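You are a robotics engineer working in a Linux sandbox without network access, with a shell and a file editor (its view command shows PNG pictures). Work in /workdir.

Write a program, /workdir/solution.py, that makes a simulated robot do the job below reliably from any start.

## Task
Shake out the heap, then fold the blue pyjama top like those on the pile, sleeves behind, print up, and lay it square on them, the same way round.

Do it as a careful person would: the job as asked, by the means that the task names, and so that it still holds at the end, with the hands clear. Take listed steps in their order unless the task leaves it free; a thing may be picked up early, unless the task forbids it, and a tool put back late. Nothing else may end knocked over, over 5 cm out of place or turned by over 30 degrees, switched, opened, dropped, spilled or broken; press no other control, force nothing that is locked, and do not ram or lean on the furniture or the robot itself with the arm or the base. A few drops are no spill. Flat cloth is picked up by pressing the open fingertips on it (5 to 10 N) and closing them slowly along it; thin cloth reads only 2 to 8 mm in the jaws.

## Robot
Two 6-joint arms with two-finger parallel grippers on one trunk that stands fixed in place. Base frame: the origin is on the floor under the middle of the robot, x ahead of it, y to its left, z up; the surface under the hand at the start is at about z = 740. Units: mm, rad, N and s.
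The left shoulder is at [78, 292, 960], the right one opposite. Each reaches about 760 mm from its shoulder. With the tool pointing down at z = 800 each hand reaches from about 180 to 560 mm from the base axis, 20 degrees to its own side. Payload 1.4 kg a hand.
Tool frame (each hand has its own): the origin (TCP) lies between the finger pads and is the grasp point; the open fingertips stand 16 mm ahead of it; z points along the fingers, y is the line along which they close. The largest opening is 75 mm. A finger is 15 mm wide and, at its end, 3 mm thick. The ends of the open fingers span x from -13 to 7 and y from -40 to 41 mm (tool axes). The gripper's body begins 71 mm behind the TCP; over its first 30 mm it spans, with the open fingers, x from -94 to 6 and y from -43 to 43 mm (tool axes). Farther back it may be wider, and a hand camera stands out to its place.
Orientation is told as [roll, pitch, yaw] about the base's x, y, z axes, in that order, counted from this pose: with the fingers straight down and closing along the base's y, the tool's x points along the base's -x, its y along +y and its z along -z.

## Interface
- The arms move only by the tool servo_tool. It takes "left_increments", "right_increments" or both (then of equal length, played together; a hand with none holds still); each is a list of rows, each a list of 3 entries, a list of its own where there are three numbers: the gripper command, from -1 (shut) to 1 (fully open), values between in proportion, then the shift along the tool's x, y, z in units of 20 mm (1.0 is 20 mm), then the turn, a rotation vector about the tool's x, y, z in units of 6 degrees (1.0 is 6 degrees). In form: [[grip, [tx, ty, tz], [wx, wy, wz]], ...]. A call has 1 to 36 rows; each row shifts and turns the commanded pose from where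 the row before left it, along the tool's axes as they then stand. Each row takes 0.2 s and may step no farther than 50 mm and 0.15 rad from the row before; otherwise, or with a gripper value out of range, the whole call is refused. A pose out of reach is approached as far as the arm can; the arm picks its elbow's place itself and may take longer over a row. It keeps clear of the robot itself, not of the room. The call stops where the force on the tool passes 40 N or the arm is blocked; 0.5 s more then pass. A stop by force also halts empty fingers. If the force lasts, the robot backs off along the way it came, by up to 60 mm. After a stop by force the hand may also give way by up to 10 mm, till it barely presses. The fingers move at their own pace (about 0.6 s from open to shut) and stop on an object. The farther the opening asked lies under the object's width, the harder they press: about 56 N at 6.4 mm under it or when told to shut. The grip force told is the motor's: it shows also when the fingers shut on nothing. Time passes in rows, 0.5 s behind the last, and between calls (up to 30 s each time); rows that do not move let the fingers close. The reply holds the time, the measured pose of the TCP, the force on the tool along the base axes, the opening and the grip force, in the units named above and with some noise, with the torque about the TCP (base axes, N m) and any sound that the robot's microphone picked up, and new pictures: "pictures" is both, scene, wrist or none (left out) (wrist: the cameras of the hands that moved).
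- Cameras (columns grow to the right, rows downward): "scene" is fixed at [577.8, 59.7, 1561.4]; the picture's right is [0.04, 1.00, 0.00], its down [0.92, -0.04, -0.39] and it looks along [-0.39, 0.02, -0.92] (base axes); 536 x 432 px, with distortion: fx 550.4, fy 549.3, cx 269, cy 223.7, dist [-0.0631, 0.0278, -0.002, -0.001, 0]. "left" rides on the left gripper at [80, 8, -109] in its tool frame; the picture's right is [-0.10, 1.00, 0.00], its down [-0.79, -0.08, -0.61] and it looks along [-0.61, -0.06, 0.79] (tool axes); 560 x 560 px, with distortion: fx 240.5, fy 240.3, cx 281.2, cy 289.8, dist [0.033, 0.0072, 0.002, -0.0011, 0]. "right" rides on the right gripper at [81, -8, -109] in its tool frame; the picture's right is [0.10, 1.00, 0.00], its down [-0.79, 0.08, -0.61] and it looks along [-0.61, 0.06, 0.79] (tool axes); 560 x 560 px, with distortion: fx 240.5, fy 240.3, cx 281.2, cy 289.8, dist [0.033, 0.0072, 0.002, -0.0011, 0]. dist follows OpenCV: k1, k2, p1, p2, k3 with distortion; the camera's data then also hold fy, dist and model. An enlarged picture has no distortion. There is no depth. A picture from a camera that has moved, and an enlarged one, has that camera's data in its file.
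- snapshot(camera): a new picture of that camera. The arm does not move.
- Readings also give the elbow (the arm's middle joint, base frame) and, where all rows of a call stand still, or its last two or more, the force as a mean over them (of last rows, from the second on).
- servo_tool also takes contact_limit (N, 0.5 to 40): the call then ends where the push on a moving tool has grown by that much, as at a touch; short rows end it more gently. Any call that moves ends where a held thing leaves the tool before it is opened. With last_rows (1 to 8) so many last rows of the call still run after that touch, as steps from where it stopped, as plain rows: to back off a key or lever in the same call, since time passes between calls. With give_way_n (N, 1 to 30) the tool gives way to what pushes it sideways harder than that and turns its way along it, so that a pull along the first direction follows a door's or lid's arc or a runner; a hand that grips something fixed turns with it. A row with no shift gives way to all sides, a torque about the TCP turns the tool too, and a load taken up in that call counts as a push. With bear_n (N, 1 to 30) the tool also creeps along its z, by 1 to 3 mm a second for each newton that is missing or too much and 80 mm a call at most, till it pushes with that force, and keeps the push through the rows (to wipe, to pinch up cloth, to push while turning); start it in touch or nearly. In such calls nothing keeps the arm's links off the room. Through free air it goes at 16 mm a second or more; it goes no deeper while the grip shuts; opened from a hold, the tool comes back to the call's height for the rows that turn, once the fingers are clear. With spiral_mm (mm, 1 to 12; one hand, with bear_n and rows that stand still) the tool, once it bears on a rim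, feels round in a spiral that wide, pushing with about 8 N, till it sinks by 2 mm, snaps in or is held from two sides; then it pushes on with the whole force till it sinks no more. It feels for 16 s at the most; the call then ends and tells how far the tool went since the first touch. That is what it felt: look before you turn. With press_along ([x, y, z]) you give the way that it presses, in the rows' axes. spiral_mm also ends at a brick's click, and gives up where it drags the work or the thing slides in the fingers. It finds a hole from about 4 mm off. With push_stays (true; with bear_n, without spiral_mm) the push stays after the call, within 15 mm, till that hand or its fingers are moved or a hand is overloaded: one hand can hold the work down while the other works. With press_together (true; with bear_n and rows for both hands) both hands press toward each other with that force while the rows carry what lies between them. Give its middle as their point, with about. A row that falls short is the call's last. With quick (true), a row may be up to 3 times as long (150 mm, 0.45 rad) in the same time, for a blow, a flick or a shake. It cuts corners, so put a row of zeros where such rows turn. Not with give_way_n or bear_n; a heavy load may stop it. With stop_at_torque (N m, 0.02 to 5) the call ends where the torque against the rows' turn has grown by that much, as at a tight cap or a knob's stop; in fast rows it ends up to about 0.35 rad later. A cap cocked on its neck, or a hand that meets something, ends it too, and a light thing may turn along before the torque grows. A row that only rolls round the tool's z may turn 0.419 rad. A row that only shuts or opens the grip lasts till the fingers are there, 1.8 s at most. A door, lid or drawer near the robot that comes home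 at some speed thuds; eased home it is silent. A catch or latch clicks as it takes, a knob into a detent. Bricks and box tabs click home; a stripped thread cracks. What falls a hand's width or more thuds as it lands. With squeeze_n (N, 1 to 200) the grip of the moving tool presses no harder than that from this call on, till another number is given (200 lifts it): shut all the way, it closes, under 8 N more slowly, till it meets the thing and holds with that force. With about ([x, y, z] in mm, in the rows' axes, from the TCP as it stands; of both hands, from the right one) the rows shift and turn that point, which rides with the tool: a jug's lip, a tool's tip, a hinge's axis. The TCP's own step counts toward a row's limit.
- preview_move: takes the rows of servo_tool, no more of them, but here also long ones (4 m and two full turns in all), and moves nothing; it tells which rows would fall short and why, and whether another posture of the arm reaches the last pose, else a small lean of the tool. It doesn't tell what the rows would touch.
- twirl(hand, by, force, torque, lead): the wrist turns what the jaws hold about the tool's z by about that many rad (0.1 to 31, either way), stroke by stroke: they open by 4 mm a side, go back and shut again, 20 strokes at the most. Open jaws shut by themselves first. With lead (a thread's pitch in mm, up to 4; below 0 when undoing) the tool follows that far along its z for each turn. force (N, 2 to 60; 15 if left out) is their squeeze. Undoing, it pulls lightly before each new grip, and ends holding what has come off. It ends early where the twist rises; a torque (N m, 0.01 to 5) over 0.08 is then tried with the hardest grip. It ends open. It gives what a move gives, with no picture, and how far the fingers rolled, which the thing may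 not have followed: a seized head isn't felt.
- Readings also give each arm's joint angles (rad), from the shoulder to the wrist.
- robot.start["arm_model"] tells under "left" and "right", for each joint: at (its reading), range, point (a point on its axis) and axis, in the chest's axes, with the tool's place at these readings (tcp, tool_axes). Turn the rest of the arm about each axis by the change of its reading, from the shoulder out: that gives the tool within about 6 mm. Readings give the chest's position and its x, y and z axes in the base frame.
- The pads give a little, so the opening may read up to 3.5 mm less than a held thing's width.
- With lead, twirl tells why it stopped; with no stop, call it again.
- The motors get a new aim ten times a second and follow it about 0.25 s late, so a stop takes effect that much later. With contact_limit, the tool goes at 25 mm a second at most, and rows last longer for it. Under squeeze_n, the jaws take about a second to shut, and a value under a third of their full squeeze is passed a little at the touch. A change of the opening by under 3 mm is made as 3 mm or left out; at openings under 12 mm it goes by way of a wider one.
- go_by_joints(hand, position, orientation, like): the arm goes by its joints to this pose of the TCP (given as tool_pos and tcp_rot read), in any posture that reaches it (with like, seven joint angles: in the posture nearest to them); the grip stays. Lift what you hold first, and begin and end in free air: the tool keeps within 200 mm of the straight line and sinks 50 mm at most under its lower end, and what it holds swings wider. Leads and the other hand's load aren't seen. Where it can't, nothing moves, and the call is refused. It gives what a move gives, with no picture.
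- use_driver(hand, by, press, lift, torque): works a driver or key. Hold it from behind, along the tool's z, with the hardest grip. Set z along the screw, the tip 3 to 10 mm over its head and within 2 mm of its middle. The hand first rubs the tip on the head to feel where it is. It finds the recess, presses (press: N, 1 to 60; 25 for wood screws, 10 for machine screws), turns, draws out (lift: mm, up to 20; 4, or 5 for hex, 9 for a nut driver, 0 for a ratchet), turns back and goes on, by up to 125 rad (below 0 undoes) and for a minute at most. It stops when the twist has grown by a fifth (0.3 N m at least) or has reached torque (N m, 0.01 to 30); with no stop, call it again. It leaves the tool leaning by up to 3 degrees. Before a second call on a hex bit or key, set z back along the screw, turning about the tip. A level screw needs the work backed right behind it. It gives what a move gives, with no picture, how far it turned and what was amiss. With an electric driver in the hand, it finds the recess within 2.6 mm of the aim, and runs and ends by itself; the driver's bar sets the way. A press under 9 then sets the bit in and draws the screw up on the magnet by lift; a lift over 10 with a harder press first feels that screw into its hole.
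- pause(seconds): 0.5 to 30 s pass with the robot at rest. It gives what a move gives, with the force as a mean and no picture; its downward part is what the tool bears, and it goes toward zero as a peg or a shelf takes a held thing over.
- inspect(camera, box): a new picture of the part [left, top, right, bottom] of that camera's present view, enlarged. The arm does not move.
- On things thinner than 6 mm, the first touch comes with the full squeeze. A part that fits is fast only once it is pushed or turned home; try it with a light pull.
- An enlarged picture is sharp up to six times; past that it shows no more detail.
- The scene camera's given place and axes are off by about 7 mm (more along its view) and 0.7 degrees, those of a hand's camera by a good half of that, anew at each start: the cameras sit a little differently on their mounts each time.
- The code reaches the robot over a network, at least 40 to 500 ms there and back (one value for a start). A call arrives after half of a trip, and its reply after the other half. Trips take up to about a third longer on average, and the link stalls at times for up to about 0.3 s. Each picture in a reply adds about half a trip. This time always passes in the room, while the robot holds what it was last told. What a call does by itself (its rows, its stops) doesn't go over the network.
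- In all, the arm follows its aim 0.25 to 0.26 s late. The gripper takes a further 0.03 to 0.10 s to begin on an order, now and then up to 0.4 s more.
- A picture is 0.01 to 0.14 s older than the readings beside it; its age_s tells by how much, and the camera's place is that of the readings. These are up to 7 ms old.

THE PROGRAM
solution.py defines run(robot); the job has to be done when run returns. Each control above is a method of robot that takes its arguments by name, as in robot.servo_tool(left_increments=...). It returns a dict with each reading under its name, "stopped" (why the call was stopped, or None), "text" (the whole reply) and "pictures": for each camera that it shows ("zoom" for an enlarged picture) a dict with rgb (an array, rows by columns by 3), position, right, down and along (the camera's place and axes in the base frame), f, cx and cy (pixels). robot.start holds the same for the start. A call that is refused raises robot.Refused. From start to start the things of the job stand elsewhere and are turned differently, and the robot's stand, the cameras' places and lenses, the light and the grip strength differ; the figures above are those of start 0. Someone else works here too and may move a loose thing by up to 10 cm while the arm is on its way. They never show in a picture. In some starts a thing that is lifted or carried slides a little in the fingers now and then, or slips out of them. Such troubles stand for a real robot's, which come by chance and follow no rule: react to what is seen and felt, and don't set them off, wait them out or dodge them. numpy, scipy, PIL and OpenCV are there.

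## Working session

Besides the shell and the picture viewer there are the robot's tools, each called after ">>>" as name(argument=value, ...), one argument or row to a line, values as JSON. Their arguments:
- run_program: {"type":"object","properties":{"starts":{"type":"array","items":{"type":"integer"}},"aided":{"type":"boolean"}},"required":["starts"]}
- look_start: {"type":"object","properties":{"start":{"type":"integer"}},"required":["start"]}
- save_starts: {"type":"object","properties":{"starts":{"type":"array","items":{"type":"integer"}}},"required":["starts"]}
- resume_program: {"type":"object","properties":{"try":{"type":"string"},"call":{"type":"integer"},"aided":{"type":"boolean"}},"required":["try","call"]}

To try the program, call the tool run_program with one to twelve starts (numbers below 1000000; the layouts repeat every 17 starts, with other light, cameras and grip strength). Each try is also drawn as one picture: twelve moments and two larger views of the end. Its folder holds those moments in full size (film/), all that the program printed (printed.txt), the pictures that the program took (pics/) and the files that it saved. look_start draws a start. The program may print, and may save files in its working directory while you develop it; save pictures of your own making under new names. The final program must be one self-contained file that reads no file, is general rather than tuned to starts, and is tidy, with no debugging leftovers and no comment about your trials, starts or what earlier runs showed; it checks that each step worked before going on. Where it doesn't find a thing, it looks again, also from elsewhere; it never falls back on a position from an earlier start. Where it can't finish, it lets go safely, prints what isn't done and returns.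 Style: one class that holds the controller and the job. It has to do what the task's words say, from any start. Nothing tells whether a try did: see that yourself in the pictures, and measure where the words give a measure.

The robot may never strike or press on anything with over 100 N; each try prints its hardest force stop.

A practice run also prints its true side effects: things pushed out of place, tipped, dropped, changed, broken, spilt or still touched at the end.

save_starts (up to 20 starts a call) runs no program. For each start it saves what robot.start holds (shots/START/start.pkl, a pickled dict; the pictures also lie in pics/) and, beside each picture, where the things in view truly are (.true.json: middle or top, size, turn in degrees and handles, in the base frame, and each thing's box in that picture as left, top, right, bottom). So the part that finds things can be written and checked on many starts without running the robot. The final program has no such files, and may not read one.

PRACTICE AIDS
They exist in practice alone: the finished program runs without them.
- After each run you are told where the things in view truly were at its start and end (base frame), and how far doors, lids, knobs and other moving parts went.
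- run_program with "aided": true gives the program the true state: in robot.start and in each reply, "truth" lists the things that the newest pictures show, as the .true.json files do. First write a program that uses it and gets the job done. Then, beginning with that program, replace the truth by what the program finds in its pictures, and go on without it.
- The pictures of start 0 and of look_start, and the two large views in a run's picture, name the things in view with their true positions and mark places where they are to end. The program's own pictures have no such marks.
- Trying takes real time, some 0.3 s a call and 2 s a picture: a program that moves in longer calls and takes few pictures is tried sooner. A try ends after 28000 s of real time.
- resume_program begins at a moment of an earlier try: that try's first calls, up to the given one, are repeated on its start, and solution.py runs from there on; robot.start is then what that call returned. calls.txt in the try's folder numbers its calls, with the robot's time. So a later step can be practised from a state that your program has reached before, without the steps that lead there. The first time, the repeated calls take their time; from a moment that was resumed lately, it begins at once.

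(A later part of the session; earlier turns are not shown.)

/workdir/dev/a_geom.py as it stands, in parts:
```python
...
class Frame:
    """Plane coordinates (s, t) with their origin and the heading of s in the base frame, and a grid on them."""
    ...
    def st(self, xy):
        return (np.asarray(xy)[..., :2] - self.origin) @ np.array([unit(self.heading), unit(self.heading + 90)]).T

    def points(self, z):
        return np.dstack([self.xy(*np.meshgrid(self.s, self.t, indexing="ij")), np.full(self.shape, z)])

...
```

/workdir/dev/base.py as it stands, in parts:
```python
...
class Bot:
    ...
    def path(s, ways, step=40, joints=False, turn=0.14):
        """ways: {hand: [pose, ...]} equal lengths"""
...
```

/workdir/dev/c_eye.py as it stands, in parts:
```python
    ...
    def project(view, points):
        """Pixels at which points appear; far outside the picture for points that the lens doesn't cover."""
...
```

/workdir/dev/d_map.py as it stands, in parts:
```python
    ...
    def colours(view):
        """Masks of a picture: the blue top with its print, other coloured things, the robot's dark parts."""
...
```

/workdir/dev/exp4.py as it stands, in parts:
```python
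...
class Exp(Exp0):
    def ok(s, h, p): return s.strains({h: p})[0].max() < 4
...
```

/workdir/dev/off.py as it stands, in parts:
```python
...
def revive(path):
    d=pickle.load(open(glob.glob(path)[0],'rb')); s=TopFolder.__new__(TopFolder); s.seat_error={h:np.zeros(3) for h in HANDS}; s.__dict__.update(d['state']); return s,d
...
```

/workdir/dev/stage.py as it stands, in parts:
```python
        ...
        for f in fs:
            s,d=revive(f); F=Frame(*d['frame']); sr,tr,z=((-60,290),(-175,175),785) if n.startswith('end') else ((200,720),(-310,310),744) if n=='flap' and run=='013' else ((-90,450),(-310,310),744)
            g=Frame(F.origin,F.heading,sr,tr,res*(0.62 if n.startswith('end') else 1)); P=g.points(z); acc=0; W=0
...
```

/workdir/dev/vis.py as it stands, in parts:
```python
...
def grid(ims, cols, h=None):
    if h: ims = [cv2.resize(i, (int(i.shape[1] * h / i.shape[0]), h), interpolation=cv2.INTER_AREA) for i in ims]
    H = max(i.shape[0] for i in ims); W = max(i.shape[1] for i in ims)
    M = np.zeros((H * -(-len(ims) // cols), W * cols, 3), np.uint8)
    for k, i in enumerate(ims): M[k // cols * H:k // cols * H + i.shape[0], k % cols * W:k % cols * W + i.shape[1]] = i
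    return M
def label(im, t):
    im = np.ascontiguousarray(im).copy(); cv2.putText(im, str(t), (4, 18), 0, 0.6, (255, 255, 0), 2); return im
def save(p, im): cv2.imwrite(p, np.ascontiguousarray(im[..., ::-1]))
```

>>> run_program(
  starts=[3,5,11,14,15,20,22,28,8,13,4,6],
  aided=true,
)

```text
start 3: the program ran to its end; ended at 175 s after 56 calls; force stops 0; side effects: pyjama pile was pushed out of place; pyjama top is still touched; picture: runs/017_start3/film.png
truly, at the start (base frame, mm): blue pyjama top middle [360.0, 139.0, 771.0], its own corners (two of the hem, then the upper outer ends) [[291.0, 101.0, 741.0], [354.0, 139.0, 742.0], [447.0, 66.0, 741.0], [280.0, 186.0, 741.0]], the middle of its top edge [447.0, 151.0, 745.0], 21% lying open
truly, at the end (base frame, mm): blue pyjama top middle [358.0, -42.0, 756.0], its own corners (two of the hem, then the upper outer ends) [[297.0, 56.0, 768.0], [288.0, -152.0, 770.0], [356.0, -161.0, 746.0], [361.0, 23.0, 752.0]], the middle of its top edge [249.0, 10.0, 742.0], 32% lying open; folded orange pyjama top middle [395.0, -322.0, 771.0], turned -136.0 degrees; folded green pyjama top middle [389.0, -336.0, 750.0], turned -136.0 degrees

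start 5: the program ran to its end; ended at 211 s after 68 calls; force stops 0; side effects: none; picture: runs/017_start5/film.png
truly, at the start (base frame, mm): blue pyjama top middle [436.0, 78.0, 771.0], its own corners (two of the hem, then the upper outer ends) [[358.0, 70.0, 741.0], [431.0, 80.0, 742.0], [488.0, -23.0, 741.0], [381.0, 153.0, 741.0]], the middle of its top edge [521.0, 55.0, 745.0], 20% lying open
truly, at the end (base frame, mm): blue pyjama top middle [264.0, -627.0, 779.0], its own corners (two of the hem, then the upper outer ends) [[360.0, -561.0, 742.0], [292.0, -732.0, 783.0], [256.0, -785.0, 744.0], [319.0, -561.0, 800.0]], the middle of its top edge [377.0, -619.0, 783.0], 33% lying open; folded orange pyjama top middle [345.0, -653.0, 771.0], turned -99.0 degrees; folded green pyjama top middle [333.0, -676.0, 750.0], turned -102.0 degrees

start 11: the program ran to its end; ended at 223 s after 73 calls; force stops 0; side effects: pyjama pile was pushed out of place; pyjama top is still touched; picture: runs/017_start11/film.png
truly, at the start (base frame, mm): blue pyjama top middle [452.0, 57.0, 771.0], its own corners (two of the hem, then the upper outer ends) [[374.0, 61.0, 741.0], [447.0, 60.0, 742.0], [489.0, -50.0, 741.0], [409.0, 140.0, 741.0]], the middle of its top edge [533.0, 22.0, 745.0], 21% lying open
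truly, at the end (base frame, mm): blue pyjama top middle [495.0, 16.0, 750.0], its own corners (two of the hem, then the upper outer ends) [[685.0, 55.0, 752.0], [640.0, -157.0, 741.0], [389.0, 25.0, 765.0], [459.0, 61.0, 779.0]], the middle of its top edge [302.0, 56.0, 742.0], 49% lying open; folded orange pyjama top middle [420.0, -245.0, 771.0], turned -63.0 degrees; folded green pyjama top middle [417.0, -248.0, 750.0], turned -66.0 degrees

start 14: the program ran to its end; ended at 193 s after 69 calls; force stops 0; side effects: pyjama pile was pushed out of place; picture: runs/017_start14/film.png
truly, at the start (base frame, mm): blue pyjama top middle [373.0, 100.0, 771.0], its own corners (two of the hem, then the upper outer ends) [[295.0, 90.0, 741.0], [367.0, 102.0, 742.0], [428.0, 1.0, 741.0], [315.0, 173.0, 741.0]], the middle of its top edge [459.0, 79.0, 745.0], 20% lying open
truly, at the end (base frame, mm): blue pyjama top middle [420.0, -590.0, 784.0], its own corners (two of the hem, then the upper outer ends) [[479.0, -482.0, 741.0], [460.0, -699.0, 774.0], [448.0, -703.0, 752.0], [411.0, -514.0, 789.0]], the middle of its top edge [537.0, -540.0, 783.0], 36% lying open; folded orange pyjama top middle [454.0, -605.0, 771.0], turned -88.0 degrees; folded green pyjama top middle [452.0, -599.0, 750.0], turned -90.0 degrees

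start 15: the program ran to its end; ended at 202 s after 67 calls; force stops 0; side effects: none; picture: runs/017_start15/film.png
truly, at the start (base frame, mm): blue pyjama top middle [399.0, 142.0, 771.0], its own corners (two of the hem, then the upper outer ends) [[324.0, 163.0, 741.0], [395.0, 146.0, 742.0], [411.0, 29.0, 741.0], [375.0, 232.0, 741.0]], the middle of its top edge [470.0, 90.0, 745.0], 20% lying open
truly, at the end (base frame, mm): blue pyjama top middle [353.0, -651.0, 771.0], its own corners (two of the hem, then the upper outer ends) [[412.0, -560.0, 783.0], [317.0, -751.0, 741.0], [328.0, -835.0, 746.0], [407.0, -479.0, 747.0]], the middle of its top edge [483.0, -686.0, 783.0], 44% lying open; folded orange pyjama top middle [429.0, -647.0, 771.0], turned -102.0 degrees

start 20: the program ran to its end; ended at 227 s after 86 calls; force stops 0; side effects: none; picture: runs/017_start20/film.png
truly, at the start (base frame, mm): blue pyjama top middle [360.0, 139.0, 771.0], its own corners (two of the hem, then the upper outer ends) [[291.0, 101.0, 741.0], [354.0, 139.0, 742.0], [447.0, 66.0, 741.0], [280.0, 186.0, 741.0]], the middle of its top edge [447.0, 151.0, 745.0], 21% lying open
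truly, at the end (base frame, mm): blue pyjama top middle [312.0, -429.0, 783.0], its own corners (two of the hem, then the upper outer ends) [[422.0, -378.0, 762.0], [261.0, -510.0, 742.0], [306.0, -487.0, 785.0], [360.0, -392.0, 795.0]], the middle of its top edge [427.0, -500.0, 783.0], 37% lying open; folded orange pyjama top middle [380.0, -459.0, 771.0], turned -120.0 degrees; folded green pyjama top middle [377.0, -464.0, 750.0], turned -121.0 degrees

start 22: the program ran to its end; ended at 283 s after 89 calls; force stops 0; side effects: none; picture: runs/017_start22/film.png
truly, at the start (base frame, mm): blue pyjama top middle [436.0, 78.0, 771.0], its own corners (two of the hem, then the upper outer ends) [[358.0, 70.0, 741.0], [431.0, 80.0, 742.0], [488.0, -23.0, 741.0], [381.0, 153.0, 741.0]], the middle of its top edge [521.0, 55.0, 745.0], 20% lying open
truly, at the end (base frame, mm): blue pyjama top middle [341.0, -688.0, 791.0], its own corners (two of the hem, then the upper outer ends) [[445.0, -639.0, 742.0], [280.0, -763.0, 783.0], [320.0, -777.0, 799.0], [427.0, -694.0, 792.0]], the middle of its top edge [455.0, -723.0, 765.0], 34% lying open; folded orange pyjama top middle [331.0, -695.0, 771.0], turned -112.0 degrees; folded green pyjama top middle [319.0, -682.0, 750.0], turned -112.0 degrees

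start 28: the program ran to its end; ended at 197 s after 69 calls; force stops 0; side effects: pyjama pile was pushed out of place; picture: runs/017_start28/film.png
truly, at the start (base frame, mm): blue pyjama top middle [452.0, 57.0, 771.0], its own corners (two of the hem, then the upper outer ends) [[374.0, 61.0, 741.0], [447.0, 60.0, 742.0], [489.0, -50.0, 741.0], [409.0, 140.0, 741.0]], the middle of its top edge [533.0, 22.0, 745.0], 21% lying open
truly, at the end (base frame, mm): blue pyjama top middle [504.0, -577.0, 773.0], its own corners (two of the hem, then the upper outer ends) [[495.0, -452.0, 741.0], [568.0, -660.0, 745.0], [551.0, -704.0, 745.0], [456.0, -367.0, 747.0]], the middle of its top edge [628.0, -530.0, 783.0], 50% lying open; folded green pyjama top middle [510.0, -553.0, 750.0], turned -68.0 degrees

start 8: the program ran to its end; ended at 224 s after 86 calls; force stops 0; side effects: none; picture: runs/017_start8/film.png
truly, at the start (base frame, mm): blue pyjama top middle [493.0, 34.0, 771.0], its own corners (two of the hem, then the upper outer ends) [[421.0, 4.0, 741.0], [488.0, 35.0, 742.0], [572.0, -48.0, 741.0], [419.0, 90.0, 741.0]], the middle of its top edge [582.0, 36.0, 745.0], 21% lying open
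truly, at the end (base frame, mm): blue pyjama top middle [432.0, -551.0, 783.0], its own corners (two of the hem, then the upper outer ends) [[415.0, -433.0, 742.0], [542.0, -619.0, 783.0], [553.0, -592.0, 798.0], [459.0, -536.0, 787.0]], the middle of its top edge [511.0, -451.0, 784.0], 36% lying open; folded orange pyjama top middle [487.0, -553.0, 771.0], turned -55.0 degrees; folded green pyjama top middle [482.0, -555.0, 750.0], turned -57.0 degrees

start 13: the program ran to its end; ended at 153 s after 59 calls; force stops 0; side effects: pyjama pile was pushed out of place; pyjama top is still touched; picture: runs/017_start13/film.png
truly, at the start (base frame, mm): blue pyjama top middle [455.0, 94.0, 771.0], its own corners (two of the hem, then the upper outer ends) [[377.0, 92.0, 741.0], [450.0, 96.0, 742.0], [499.0, -11.0, 741.0], [407.0, 173.0, 741.0]], the middle of its top edge [538.0, 63.0, 745.0], 21% lying open
truly, at the end (base frame, mm): blue pyjama top middle [371.0, -19.0, 747.0], its own corners (two of the hem, then the upper outer ends) [[372.0, 132.0, 756.0], [332.0, -147.0, 758.0], [363.0, -265.0, 746.0], [362.0, 214.0, 748.0]], the middle of its top edge [269.0, -28.0, 742.0], 50% lying open; folded orange pyjama top middle [416.0, -354.0, 771.0], turned -100.0 degrees; folded green pyjama top middle [412.0, -399.0, 750.0], turned -96.0 degrees

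start 4: the program ran to its end; ended at 234 s after 85 calls; force stops 0; side effects: pyjama pile was pushed out of place; picture: runs/017_start4/film.png
truly, at the start (base frame, mm): blue pyjama top middle [475.0, 56.0, 771.0], its own corners (two of the hem, then the upper outer ends) [[398.0, 42.0, 741.0], [470.0, 58.0, 742.0], [536.0, -40.0, 741.0], [414.0, 126.0, 741.0]], the middle of its top edge [562.0, 40.0, 745.0], 21% lying open
truly, at the end (base frame, mm): blue pyjama top middle [218.0, -482.0, 773.0], its own corners (two of the hem, then the upper outer ends) [[310.0, -429.0, 761.0], [190.0, -574.0, 706.0], [229.0, -584.0, 789.0], [249.0, -441.0, 794.0]], the middle of its top edge [342.0, -527.0, 783.0], 33% lying open; folded orange pyjama top middle [288.0, -522.0, 771.0], turned -121.0 degrees; folded green pyjama top middle [290.0, -517.0, 750.0], turned -120.0 degrees

start 6: the program ran to its end; ended at 169 s after 56 calls; force stops 0; side effects: pyjama pile was pushed out of place; pyjama pile is still touched; pyjama top is still touched; picture: runs/017_start6/film.png
truly, at the start (base frame, mm): blue pyjama top middle [521.0, 175.0, 771.0], its own corners (two of the hem, then the upper outer ends) [[443.0, 182.0, 741.0], [516.0, 178.0, 742.0], [553.0, 66.0, 741.0], [481.0, 259.0, 741.0]], the middle of its top edge [600.0, 136.0, 745.0], 21% lying open
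truly, at the end (base frame, mm): blue pyjama top middle [365.0, -20.0, 753.0], its own corners (two of the hem, then the upper outer ends) [[316.0, 4.0, 788.0], [335.0, -125.0, 771.0], [378.0, -134.0, 741.0], [342.0, 54.0, 756.0]], the middle of its top edge [253.0, -21.0, 732.0], 33% lying open; folded orange pyjama top middle [428.0, -247.0, 768.0], turned -91.0 degrees; folded green pyjama top middle [426.0, -245.0, 750.0], turned -93.0 degrees
```

```bash
cd /workdir; sed -i 's/((-90,450),(-310,310),744)/((-50,470),(-260,260),744)/; s/((-60,290),(-175,175),785)/((-70,330),(-200,200),785)/; s/0.62 if/0.77 if/' dev/stage.py; cat > dev/st.py <<'E'
exec(open('/workdir/dev/off.py').read())
# usage: st.py run 'starts|*' 'name[:i],...' [res] [cols]   (i = index among the dumps of that name)
run=sys.argv[1]; starts=sys.argv[2].split(',') if sys.argv[2]!='*' else sorted([d.split('start')[1] for d in glob.glob(f'runs/{run}_start*')],key=lambda k:int(k.split('_')[0])); names=sys.argv[3].split(','); res=float(sys.argv[4]) if len(sys.argv)>4 else 2
ims=[]
for k in starts:
    for n in names:
        n,_,i=n.partition(':'); fs=sorted(glob.glob(f'runs/{run}_start{k}/[0-9]*_{n}.pkl'))
        if i: fs=fs[int(i):][:1]
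        if not fs: ims.append(np.zeros((10,10,3),np.uint8)); continue
        for f in fs:
            s,d=revive(f); F=Frame(*d['frame']); sr,tr,z,k_=((-70,300),(-185,185),785,.711) if n in('end','pile') else ((200,720),(-260,260),744,1) if n=='flap' else ((-60,310),(-185,185),750,.711) if n=='hem' else ((-50,470),(-260,260),744,1)
            g=Frame(F.origin,F.heading,sr,tr,res*k_); P=g.points(z); acc=0; W=0
            for v in d['views']:
                u,w=s.project(v,P); ok=cv2.remap((~s.colours(v)[2]).astype(np.uint8),u,w,cv2.INTER_NEAREST)*1e9/np.linalg.norm(P-v['position'],axis=-1)**3; ok=(ok/10)**16+1e-60*(u>0)
                acc=acc+cv2.remap(v['rgb'],u,w,cv2.INTER_CUBIC)*ok[...,None]; W=W+ok
            im=((acc/np.maximum(W,1e-90)[...,None]).clip(0,2)**0.8*235).clip(0,255).astype(np.uint8)
            c=lambda a,b:(int((b-tr[0])/g.cell),int((a-sr[0])/g.cell))
            if n!='flap': cv2.rectangle(im,c(0,-95),c(229,95),(255,60,60),1)
            ims.append(label(im[::-1,::-1],f'{k} {os.path.basename(f)[:-4]}'))
save('tmp/a.png',grid(ims,int(sys.argv[5]) if len(sys.argv)>5 else 6))
E
OMP_NUM_THREADS=1 python3 dev/st.py 017 '3,5,14,15,28,6' flat,side:0,side:-1,hem:0,end:0 2 5; cp tmp/a.png tmp/b.png; OMP_NUM_THREADS=1 python3 dev/st.py 017 '11,22,8,20,4' flat,side:0,side:-1,hem:0,end:0 2 5
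```

```text
(no output)
```

View /workdir/tmp/b.png

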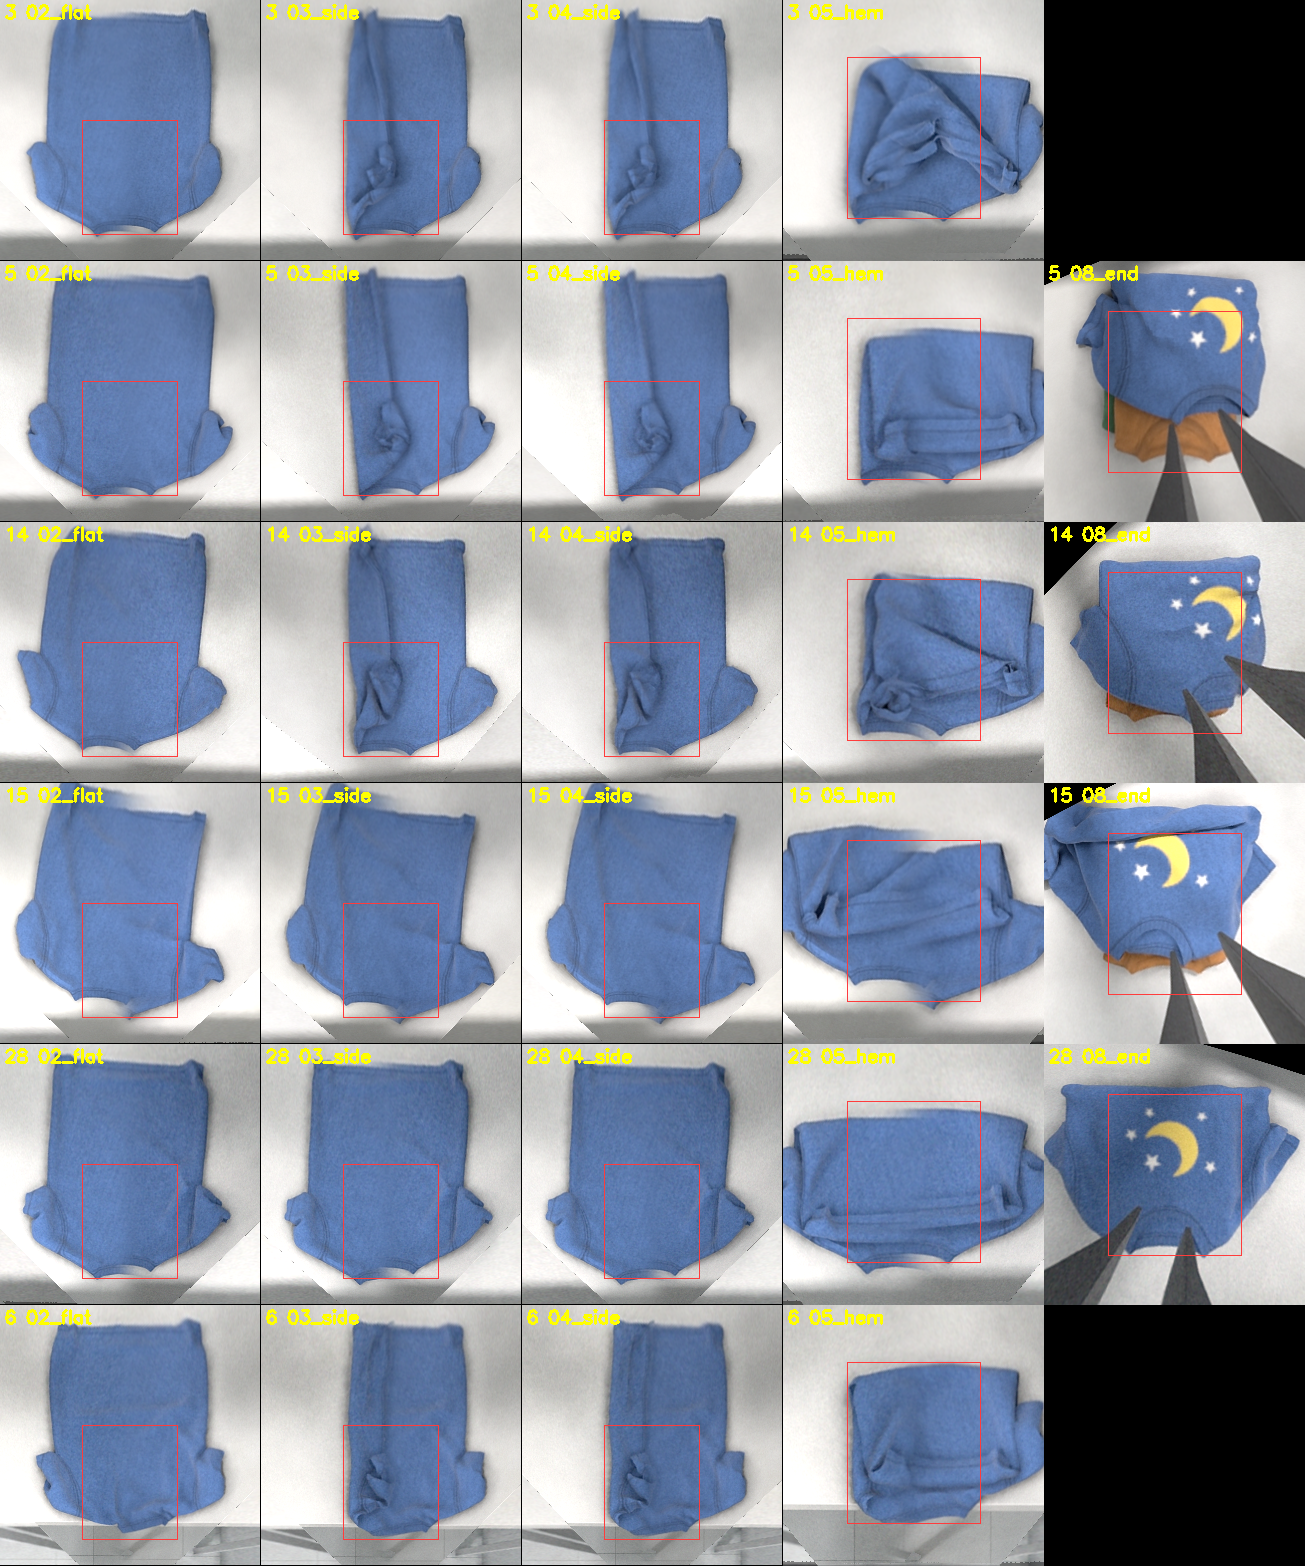

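View /workdir/tmp/a.png

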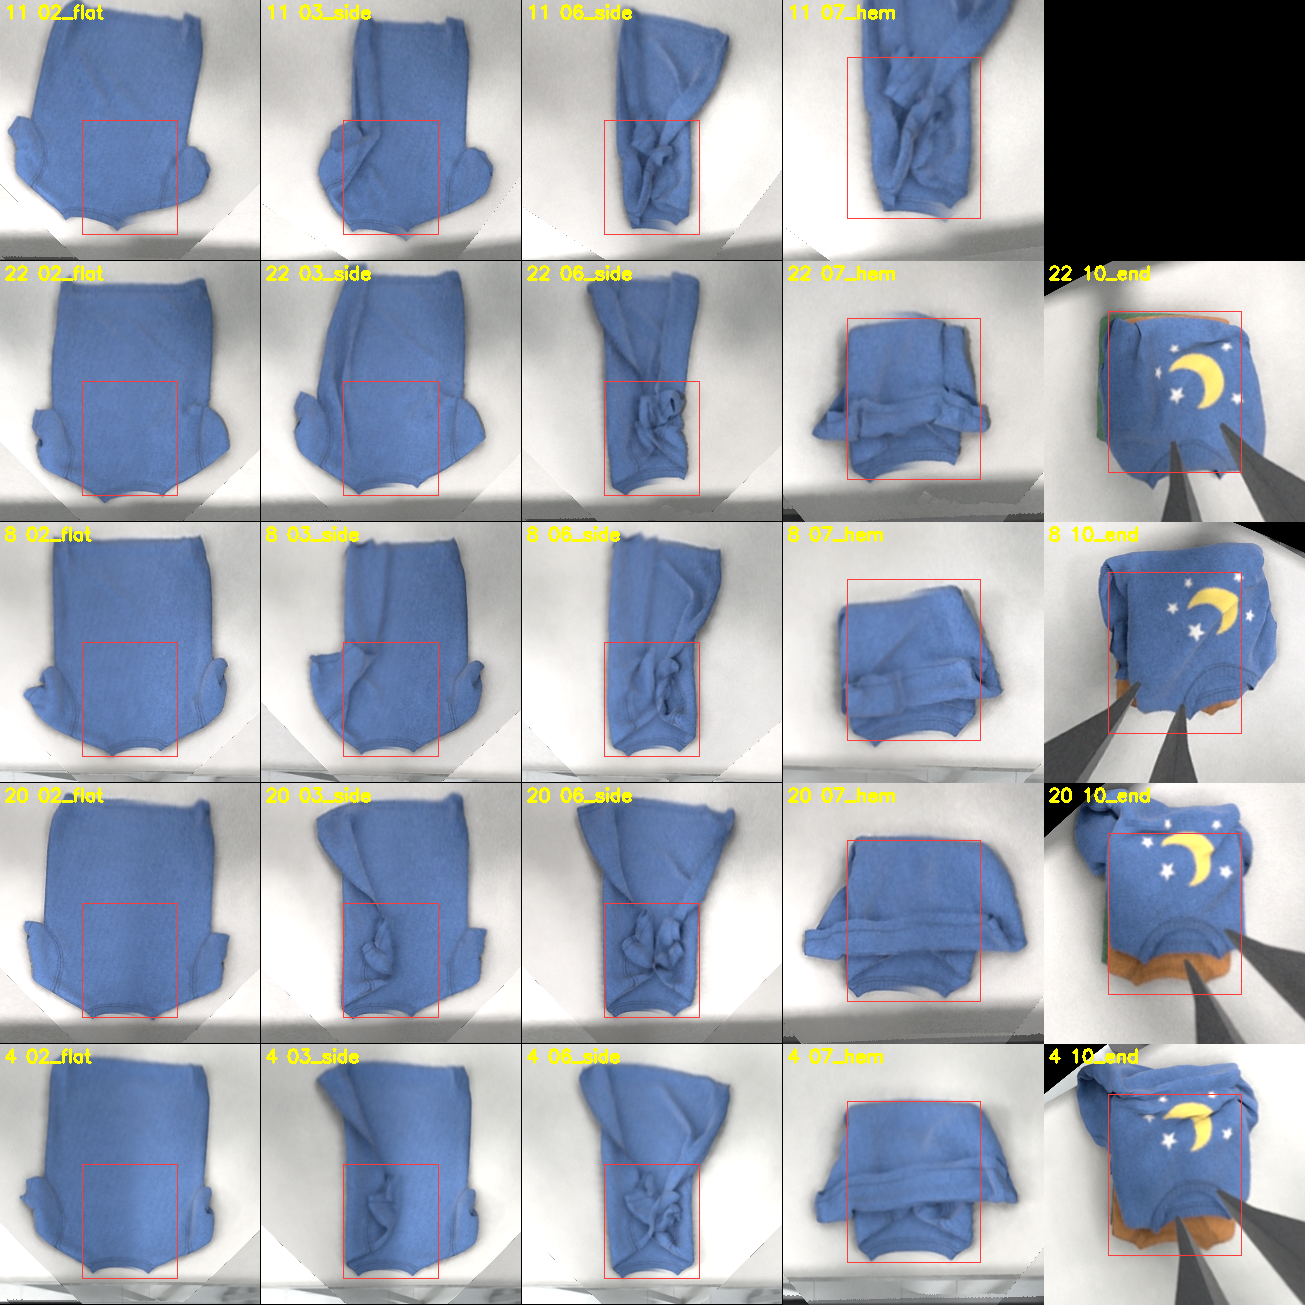

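```bash
cd /workdir; for k in 3 5 14 28 8 20; do echo "== $k"; grep -E "^shift|^fold|UNREACH|stopped|^held|^width|^fit|^strip|^size|^push|NO PUSH|^hem|ENDS" runs/017_start$k/log.txt | sed 's/np.float64//g; s/array//g; s/closing.tilt.level//; s/res \[.*//' | cut -c1-260; done
```

```text
== 3
shift left [-7.  7.] 0.92
shift right [-1. -4.] 0.98
held {'left': ([-7.,  7.]), 'right': ([-1., -4.])}
width 420 414.46854939754235
width 460 450.09514291285217
width 500 480.8738553350511
hem [([560., 112.]), ([ 556., -142.])] 254.03149411047443
shift left [2. 9.] 0.96
shift right [ 9. -6.] 0.96
held {'left': ([2., 9.]), 'right': ([ 9., -6.])}
width 264.03149411047445 251.00909828933084
fit [ 6.1  3.6 -1.4] 
shift left [ 9. 11.] 0.93
shift right [ 4. 24.] 0.97
fold {'left': [[411.0, 133.0], [411.0, 45.0]], 'right': [[138.0, 182.0], [138.0, 2.0]]} held {'left': ([ 9., 11.]), 'right': ([ 4., 24.])}  {'left': (80, 37, 0), 'right': (-30, 45, 0)} 64.69275213519396
fold {'right': [[406.0, -124.0], [406.0, -54.0]], 'left': [[122.0, -162.0], [122.0, -22.0]]} held {}  {'right': (-82, 30, 0), 'left': (33, 39, 0)} 64.78614035076504
strip -147.99999999999994 80.00000000000004 -180.0 88.00000000000001 top 5.999999999999983
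shift left [15. 17.] 0.92
shift right [10. -5.] 0.93
fold {'left': [[416.0, 54.0], [40.0, 45.0]], 'right': [[410.0, -122.0], [46.0, -131.0]]} held {'left': ([15., 17.]), 'right': ([10., -5.])}  {'left': (83, 43, 0), 'right': (-87, 32, 0)} 73.08341326768075
size [  -2. -188.] [226.  86.] 217.99999999999994 -156.0 70.00000000000001
shift left [5. 9.] 0.89
shift right [ 9. -7.] 0.95
held {'left': ([5., 9.])} 58.33429351536597
== 5
shift left [-15.  10.] 0.92
shift right [4. 0.] 0.97
held {'left': ([-15.,  10.]), 'right': ([4., 0.])}
width 420 415.21038186704646
width 460 449.89129622574774
width 500 480.1534358289475
hem [([590.,  96.]), ([ 564., -164.])] 261.29676614914314
shift left [0. 9.] 0.97
shift right [8. 5.] 0.96
held {'left': ([0., 9.]), 'right': ([8., 5.])}
width 271.29676614914314 258.44290113157444
fit [ 2.2  8.4 -2.3] 
shift left [ 6. 15.] 0.89
shift right [ 1. 23.] 0.98
fold {'left': [[411.0, 130.0], [411.0, 48.0]], 'right': [[130.0, 178.0], [130.0, 6.0]]} held {'left': ([ 6., 15.]), 'right': ([ 1., 23.])}  {'left': (74, 36, 0), 'right': (-28, 43, 0)} 64.09627684692339
fold {'right': [[408.0, -132.0], [408.0, -46.0]], 'left': [[122.0, -186.0], [122.0, 2.0]]} held {}  {'right': (-49, 31, 0), 'left': (73, 36, 0)} 58.70813227816072
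strip -142.00000000000003 85.99999999999999 -201.99999999999997 73.99999999999999 top 13.99999999999996
shift left [11. 10.] 0.91
shift right [15.  0.] 0.96
fold {'left': [[416.0, 60.0], [56.0, 30.0]], 'right': [[408.0, -116.0], [64.0, -146.0]]} held {'left': ([11., 10.]), 'right': ([15.,  0.])}  {'left': (84, 41, 0), 'right': (-87, 31, 0)} 71.32898003154506
size [  -4. -180.] [206.  68.] 202.0 -150.0 67.99999999999999
shift left [3. 8.] 0.95
shift right [10. -4.] 0.96
held {'left': ([3., 8.]), 'right': ([10., -4.])} 53.660546633415066
== 14
shift left [-15.  -2.] 0.94
shift right [-1.  1.] 0.97
held {'left': ([-15.,  -2.]), 'right': ([-1.,  1.])}
width 420 413.44402802346195
width 460 448.2195458923556
width 500 477.78394224515745
hem [([544.,  90.]), ([ 568., -162.])] 253.14027731674784
shift left [2. 6.] 0.99
shift right [15.  3.] 0.97
held {'left': ([2., 6.]), 'right': ([15.,  3.])}
width 263.14027731674787 249.04941437251642
fit [15.5 32.  -4.9] 
shift left [11.  2.] 0.95
shift right [10. 24.] 0.89
fold {'left': [[407.0, 121.0], [407.0, 57.0]], 'right': [[157.0, 186.0], [157.0, -2.0]]} held {'left': ([11.,  2.]), 'right': ([10., 24.])}  {'left': (71, 41, 0), 'right': (-26, 50, 0)} 58.13723373545392
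fold {'right': [[408.0, -128.0], [408.0, -50.0]], 'left': [[125.0, -194.0], [125.0, 10.0]]} held {}  {'right': (-78, 34, 1), 'left': (34, 40, 0)} 64.49538531602914
strip -143.99999999999997 84.00000000000003 -210.0 80.0 top 17.999999999999993
shift left [20.  8.] 0.9
shift right [14.  3.] 0.93
fold {'left': [[422.0, 58.0], [58.0, 28.0]], 'right': [[412.0, -118.0], [68.0, -148.0]]} held {'left': ([20.,  8.]), 'right': ([14.,  3.])}  {'left': (84, 46, 0), 'right': (-86, 33, 0)} 74.2855832279048
size [   6. -204.] [234.  82.] 224.00000000000003 -155.99999999999997 70.00000000000001
shift left [-3.  1.] 0.95
shift right [ 6. -6.] 0.97
held {'left': ([-3.,  1.]), 'right': ([ 6., -6.])} 64.47561218785324
== 28
shift left [-17.   4.] 0.94
shift right [8. 0.] 0.97
held {'left': ([-17.,   4.]), 'right': ([8., 0.])}
width 420 412.878007044165
width 460 446.8592672915613
width 500 476.5866716805354
hem [([586., 106.]), ([ 548., -152.])] 260.78343505675355
shift left [-3.  7.] 0.96
shift right [17. -2.] 0.97
held {'left': ([-3.,  7.]), 'right': ([17., -2.])}
width 270.78343505675355 257.44788306329013
fit [ 9.3  5.6 -0.9] 
fold {'left': [[409.0, 140.0], [409.0, 38.0]], 'right': [[130.0, 183.0], [130.0, 1.0]]} held {}  {'left': (80, 34, 0), 'right': (-30, 44, 0)} 64.93342428981819
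shift right [13.  0.] 0.94
shift left [  0. -24.] 0.79
fold {'right': [[398.0, -138.0], [398.0, -40.0]], 'left': [[123.0, -184.0], [123.0, -0.0]]} held {}  {'right': (-76, 31, 0), 'left': (33, 40, 0)} 65.76873778914683
strip -156.0 154.00000000000006 -204.00000000000003 202.00000000000003 top 18.000000000000007
shift left [3. 9.] 0.93
shift right [18.  0.] 0.94
fold {'left': [[414.0, 128.0], [66.0, 134.0]], 'right': [[406.0, -130.0], [74.0, -124.0]]} held {'left': ([3., 9.]), 'right': ([18.,  0.])}  {'left': (86, 36, 0), 'right': (-87, 32, 0)} 146.4853427519546
size [   4. -204.] [208. 194.] 206.0 -174.0 194.00000000000003
shift left [-3.  5.] 0.94
shift right [22.  3.] 0.88
held {'left': ([-3.,  5.]), 'right': ([22.,  3.])} 200.2399792584402
push 1 -303.6082216737109 293.0 0
push 0 -83.24690824365092 383.0 3
== 8
shift left [-8. -3.] 0.95
shift right [7. 0.] 0.9
held {'left': ([-8., -3.]), 'right': ([7., 0.])}
width 420 413.9360899413229
width 460 447.8435331629113
width 500 472.70784112388344
hem [([562., 108.]), ([ 548., -146.])] 254.3855341799136
shift left [6. 5.] 0.97
shift right [8. 1.] 0.97
held {'left': ([6., 5.]), 'right': ([8., 1.])}
width 264.38553417991363 252.41992965079507
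fit [ 5.9 -9.9  1. ] 
shift left [ 8. -2.] 0.96
shift right [-1. 20.] 0.98
fold {'left': [[418.0, 146.0], [418.0, 32.0]], 'right': [[220.0, 150.0], [220.0, 28.0]]} held {'left': ([ 8., -2.]), 'right': ([-1., 20.])}  {'left': (69, 33, 0), 'right': (-40, 39, 0)} 53.88615717073739
shift left [-1.  1.] 0.97
fold {'left': [[156.0, 142.0], [119.0, -14.0]]} held {'left': ([-1.,  1.])}  {'left': (88, 7, 0)} False
shift right [11. -2.] 0.94
shift left [  2. -23.] 0.99
fold {'right': [[400.0, -124.0], [400.0, -54.0]], 'left': [[220.0, -140.0], [220.0, -38.0]]} held {'right': ([11., -2.])}  {'right': (-62, 31, 0), 'left': (41, 43, 0)} 52.78708024617261
shift right [-1.  1.] 0.98
fold {'right': [[146.0, -172.0], [136.0, -12.0]]} held {'right': ([-1.,  1.])}  {'right': (-89, 7, 0)} False
strip -138.00000000000006 80.0 -88.00000000000001 86.00000000000001 top 17.999999999999982
shift left [18.  5.] 0.97
shift right [11.  1.] 0.95
fold {'left': [[416.0, 54.0], [64.0, 82.0]], 'right': [[390.0, -112.0], [90.0, -84.0]]} held {'left': ([18.,  5.]), 'right': ([11.,  1.])}  {'left': (83, 42, 0), 'right': (-87, 29, 0)} 61.5289748580515
size [  -0. -122.] [210. 104.] 202.00000000000003 -96.00000000000001 104.00000000000001
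shift left [12.  2.] 0.97
shift right [ 9. -2.] 0.94
held {'left': ([12.,  2.]), 'right': ([ 9., -2.])} 53.64034579143831
== 20
shift left [-7. 12.] 0.91
shift right [-2. -6.] 0.98
held {'left': ([-7., 12.]), 'right': ([-2., -6.])}
width 420 413.27311806322933
width 460 450.95638089103204
width 500 482.7454696887403
hem [([558., 108.]), ([ 578., -146.])] 254.78618486880328
shift left [ 5. 15.] 0.96
shift right [  6. -12.] 0.96
held {'left': ([ 5., 15.]), 'right': ([  6., -12.])}
width 264.7861848688033 258.54800904616627
fit [-0.7  0.6 -1.5] 
shift left [ 1. 12.] 0.97
fold {'left': [[144.0, 182.0], [144.0, 2.0]]} held {'left': ([ 1., 12.])}  {'left': (89, 7, 0)} False
shift left [ 5. 13.] 0.94
shift right [0. 0.] 1.0
fold {'left': [[410.0, 124.0], [410.0, 54.0]], 'right': [[240.0, 136.0], [240.0, 42.0]]} held {}  {'left': (60, 34, 0), 'right': (-42, 43, 0)} 52.84418961174674
shift right [-2. -3.] 0.95
fold {'right': [[126.0, -166.0], [126.0, -18.0]]} held {'right': ([-2., -3.])}  {'right': (-89, 7, 0)} False
shift right [  6. -11.] 0.94
shift left [ 1. -9.] 0.98
fold {'right': [[418.0, -122.0], [418.0, -56.0]], 'left': [[240.0, -132.0], [240.0, -46.0]]} held {}  {'right': (-62, 32, 0), 'left': (43, 42, 0)} 52.88455280205915
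strip -156.0 126.0 -86.0 87.99999999999999 top 15.999999999999993
shift left [11. 13.] 0.97
shift right [  4. -10.] 0.96
fold {'left': [[404.0, 100.0], [72.0, 116.0]], 'right': [[390.0, -130.0], [86.0, -114.0]]} held {'left': ([11., 13.]), 'right': ([  4., -10.])}  {'left': (83, 34, 0), 'right': (-84, 26, 0)} 122.8167221113498
size [  12. -146.] [232. 134.] 228.0 -132.0 92.0
shift left [3. 6.] 0.95
shift right [4. 0.] 0.94
held {'left': ([3., 6.]), 'right': ([4., 0.])} 56.335517261485705
```

```bash
cd /workdir; for k in 3 5 14 28 20 4 15 13 22 11; do echo "== $k"; grep -E "\['" runs/017_start$k/log.txt | grep -v "^   T" | sed 's/np.float64//g; s/array//g' | cut -c1-420; done; sed -n '/^fit/,/^strip/p' runs/017_start8/log.txt | grep -v "^   T" | sed 's/np.float64//g; s/array//g' | cut -c1-200
```

```text
== 3
t 84.7 real 403 ['the right forearm leant on something, up to 7 N'] | l [649 118 818] e[-3  2  2] F[-4  2  0] g31.9 | r [382 161 818] e[6 0 7] F[ 0 -1  1] g31.9
t 111.0 real 539 ['right hand out of reach, approached as far as the arm can: row 13 (row 13: the arm would meet the other arm; short by 16.0 mm and 0.017 rad)'] | r [ 638 -142  819] e[-11   7  17] F[-7 -2  0] g31.9 | l [ 358 -161  818] e[-2  4  4] F[-2  3  1] g32.3
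t 114.1 real 542 ['left hand out of reach, approached as far as the arm can: row 2 (row 2: the arm would meet the other arm; short by 30.0 mm and 0.0 rad)'] | r [ 626 -134  906] e[  1   2 -18] F[14  5  0] g28.9 | l [ 356 -157  892] e[ -1   2 -46] F[-2  4 -2] g29.3
== 5
t 92.3 real 491 ['the right forearm leant on something, up to 4 N'] | l [654  49 772] e[-1  0 10] F[-1  1  1] g4.2 | r [364  17 773] e[ 5  8 10] F[1 1 3] g1.8
t 105.8 real 532 ['left hand out of reach, approached as far as the arm can: row 23 (row 23: the arm would meet the other arm; short by 34.0 mm and 0.017 rad)'] | r [ 636 -156  819] e[-3  2  6] F[-6  0  0] g31.7 | l [ 346 -188  818] e[ 13  97 136] F[-3  6 -2] g32.2
== 14
t 96.8 real 475 ['left hand out of reach, approached as far as the arm can: row 22 (row 22: the arm would meet the other arm; short by 21.0 mm and 0.017 rad)'] | r [ 640 -142  819] e[-3  2  4] F[-4 -1  0] g32.0 | l [ 357 -171  818] e[10 65 89] F[-5  7 -2] g32.0
== 28
t 76.4 real 400 ['right hand out of reach, approached as far as the arm can: row 24 (row 24: the arm would meet the other arm; short by 39.0 mm and 0.035 rad)', 'the right forearm leant on something, up to 4 N'] | l [649 132 819] e[ 1 -2  6] F[-8  2  0] g31.9 | r [376 165 818] e[ 10 -46  74] F[-6 -8  1] g31.9
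t 79.0 real 402 ['the right forearm leant on something, up to 6 N'] | l [650 130 895] e[ -2   2 -24] F[-5  2 -3] g29.0 | r [386 118 962] e[ -3   3 -22] F[ 0 -1 -3] g29.0
t 90.0 real 420 ['right hand out of reach, approached as far as the arm can: row 2 (row 2: the arm would meet the other arm; short by 17.0 mm and 0.0 rad)'] | r [ 648 -151  781] e[-10   9  13] F[-8 -2  1] g31.9 | l [ 363 -204  780] e[ 1  4 -3] F[-5  8  2] g31.9
t 91.7 real 427 ['left hand out of reach, approached as far as the arm can: row 1 (row 1: the arm would meet the other arm; short by 13.0 mm and 0.0 rad)'] | r [ 638 -142  864] e[  2   1 -54] F[ 3  2 -3] g29.0 | l [ 364 -199  847] e[ -2   2 -67] F[ 4 -5 -4] g29.0
== 20
t 210.3 real 1028 ['left hand out of reach, approached as far as the arm can: row 2 (row 2: the arm would meet the other arm; short by 11.0 mm and 0.0 rad)', 'right hand out of reach, approached as far as the arm can: row 2 (row 2: the arm would meet the other arm; short by 9.0 mm and 0.105 rad)'] | l [ 370 -138  932] e[  -1  -18 -116] F[ 2 -4 -1] g24.5 | r [ 277 -287  931] e[  -5   -3 -108] F[-2 -3  0] g24.8
== 4
t 213.1 real 955 ['stopped in row 2 (left hand): the arm was blocked (arm near the other arm); the commanded pose is now the measured one'] | l [ 358 -132  932] e[   3  -20 -114] F[0 2 0] g24.8 | r [ 279 -287  931] e[  -2   -9 -116] F[ 1  2 -1] g24.5
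== 15
t 77.5 real 379 ['right hand out of reach, approached as far as the arm can: row 24 (row 24: the arm would meet the other arm; short by 5.0 mm and 0.0 rad)'] | l [645 128 819] e[-4  0  4] F[-10   3   1] g40.3 | r [388 184 817] e[  7 -46  68] F[-6 -8  0] g40.0
t 89.5 real 395 ['left hand out of reach, approached as far as the arm can: row 22 (row 22: the arm would meet the other arm; short by 35.0 mm and 0.035 rad)'] | r [ 617 -141  819] e[ 7 13  3] F[-14  -4   0] g40.0 | l [ 353 -161  818] e[15 72 92] F[-5  6 -1] g40.3
== 13
t 77.7 real 376 ['right hand out of reach, approached as far as the arm can: row 3 (row 3: the arm would meet the other arm; short by 9.0 mm and 0.0 rad)'] | l [645  45 772] e[-3 73 -4] F[ 3  0 -2] g3.4 | r [336 -50 773] e[ -8 227  16] F[ 2  3 -2] g2.9
t 80.0 real 392 ['right hand out of reach, approached as far as the arm can: row 2 (row 2: the arm would meet the other arm; short by 17.0 mm and 0.0 rad)'] | l [642 118 838] e[ -1   1 -50] F[13 -4 -2] g25.4 | r [328 177 858] e[ -1  -2 -65] F[ 1  2 -1] g25.0
t 94.3 real 439 ['stopped in row 3 (left hand): the arm was blocked (arm near the other arm); the commanded pose is now the measured one'] | r [645 -94 773] e[  4 -48 -11] F[2 1 0] g2.5 | l [373 -18 773] e[   5 -232   -2] F[-3  3  0] g2.3
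t 97.0 real 456 ['left hand out of reach, approached as far as the arm can: row 4 (row 4: the arm would meet the other arm; short by 18.0 mm and 0.0 rad)'] | r [ 649 -142  832] e[ -1   1 -10] F[ 4  1 -2] g24.4 | l [ 378 -250  841] e[  0   3 -40] F[ 1  0 -2] g25.4
== 22
== 11
fit [ 5.9 -9.9  1. ] res [ -4   1  -3  -1  -6   0  -5  -2  -5  -3  -5  -3  -5  -4  -6  -6  -7  -5  -5  -5   0  -6   4  -6   2   4   3   0   2   3   1   4   3   3  -4 -12   1   1   2   3   2   2   3   
t 76.8 real 362  | l [651 138 819] e[ 1 -1  3] F[ 3 -1  1] g31.8 | r [455 124 818] e[ 0 -5  2] F[-4 -5  0] g32.2
shift left [ 8. -2.] 0.96
shift right [-1. 20.] 0.98
t 78.7 real 364  | l [659 136 781] e[ 1 -1 12] F[-4  1  1] g31.8 | r [454 144 780] e[-2 -4  3] F[-3 -5  0] g32.2
t 80.5 real 374  | l [658 137 738] e[11 -6 24] F[ 5 -2  4] g2.1 | r [456 147 744] e[ 7  5 18] F[-2 -5  4] g1.8
fold {'left': [[418.0, 146.0], [418.0, 32.0]], 'right': [[220.0, 150.0], [220.0, 28.0]]} held {'left': ([ 8., -2.]), 'right': ([-1., 20.])} closing/tilt/level {'left': (69, 33, 0), 'right': (-40, 39, 
least gap 46.3191790416723
t 83.8 real 397  | l [670  23 771] e[-8 -2  3] F[0 1 1] g2.1 | r [448  25 773] e[6 4 1] F[ 2  1 -1] g1.8
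t 85.3 real 405  | l [670  23 771] e[-2 -3  5] F[4 0 0] g25.2 | r [448  25 773] e[9 5 2] F[ 0  1 -1] g24.8
t 86.8 real 414  | l [669  23 841] e[ -3   1 -11] F[ 1  0 -2] g25.2 | r [448  25 843] e[ -1  -2 -11] F[ 0  0 -3] g24.8
t 90.3 real 420  | l [ 245  149 1110] e[ 2 -3  2] F[ 2 -1  2] g25.2 | r [ 236 -170 1110] e[1 4 2] F[0 2 0] g24.8
t 92.7 real 422  | r [ 290 -300 1090] e[-3  0  2] F[0 1 2] g24.8
t 95.1 real 426  | l [395 125 819] e[ 0 -5  7] F[0 0 1] g32.2
shift left [-1.  1.] 0.97
t 96.7 real 428  | l [394 126 781] e[ 1 -4  7] F[ 0 -1  2] g32.2
t 98.5 real 439  | l [393 129 742] e[ 2 -5 18] F[-4  0  8] g2.4
fold {'left': [[156.0, 142.0], [119.0, -14.0]]} held {'left': ([-1.,  1.])} closing/tilt/level {'left': (88, 7, 0)} False
least gap 246.7857070421993
t 101.6 real 466  | l [359 -29 773] e[-2  3  4] F[-6  6  1] g2.4
t 102.7 real 475  | l [359 -29 773] e[-2  3  4] F[-3  2  1] g24.5
t 104.1 real 484  | l [361 -29 842] e[ 0 -2  2] F[-2  1 -1] g24.5
t 106.8 real 491  | l [ 245  149 1110] e[ 3 -5  2] F[ 2 -2  2] g24.5 | r [ 236 -170 1110] e[ 2  0 -3] F[1 0 1] g24.8
t 113.5 real 500  | r [ 639 -142  819] e[1 2 3] F[-7 -2  0] g31.8 | l [ 460 -146  818] e[-1  5  3] F[-2  3  1] g31.5
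shift right [11. -2.] 0.94
shift left [  2. -23.] 0.99
t 115.4 real 502  | r [ 649 -144  781] e[0 3 9] F[-3 -1  2] g31.8 | l [ 462 -169  780] e[-1  3  5] F[-3  6  2] g31.5
t 117.2 real 514  | r [ 649 -146  740] e[ 9  5 20] F[-1  0  4] g2.4 | l [ 462 -171  742] e[ 8 -7 22] F[0 0 3] g0.0
fold {'right': [[400.0, -124.0], [400.0, -54.0]], 'left': [[220.0, -140.0], [220.0, -38.0]]} held {'right': ([11., -2.])} closing/tilt/level {'right': (-62, 31, 0), 'left': (41, 43, 0)} 52.78708024617
t 119.1 real 529 ["left hand out of reach, approached as far as the arm can: row 1 (row 1: the arm can't take that pose from this posture; short by 0.0 mm and 0.052 rad)"] | r [ 649 -146  740] e[ 9  3
t 120.1 real 536  | r [ 659 -144  830] e[-11  -3 -41] F[-3 -1 -2] g30.4 | l [ 473 -178  837] e[ -8   9 -35] F[ 1 -2 -3] g30.1
t 123.7 real 544  | l [ 245  149 1110] e[ -9   5 -23] F[ 1  1 -1] g30.1 | r [ 236 -170 1110] e[ 8  4 -2] F[1 0 2] g30.4
t 126.2 real 546  | l [ 290  300 1090] e[-13   8 -24] F[ 2 -1  4] g30.1
t 128.6 real 550  | r [ 390 -189  819] e[-6  3 -1] F[0 0 1] g30.4
shift right [-1.  1.] 0.98
t 130.2 real 555  | r [ 389 -188  781] e[-7  1 -3] F[-1  1  2] g30.4
t 132.8 real 573  | r [ 394 -189  749] e[-10   3  10] F[-2  0 12] g3.8
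fold {'right': [[146.0, -172.0], [136.0, -12.0]]} held {'right': ([-1.,  1.])} closing/tilt/level {'right': (-89, 7, 0)} False
least gap 300.58164160235793
t 135.8 real 601  | r [376 -30 773] e[-8 -7 -5] F[-3 -4  2] g3.8
t 136.9 real 609  | r [376 -30 773] e[-6 -5 -4] F[-2 -3  3] g24.8
t 138.3 real 617  | r [376 -30 843] e[ -6  -5 -18] F[ 0  0 -4] g24.8
t 141.0 real 624  | l [ 245  149 1110] e[ -9   8 -27] F[ 0  2 -3] g30.1 | r [ 236 -170 1110] e[ 8  5 -2] F[0 2 2] g24.8
strip -138.00000000000006 80.0 -88.00000000000001 86.00000000000001 top 17.999999999999982
```

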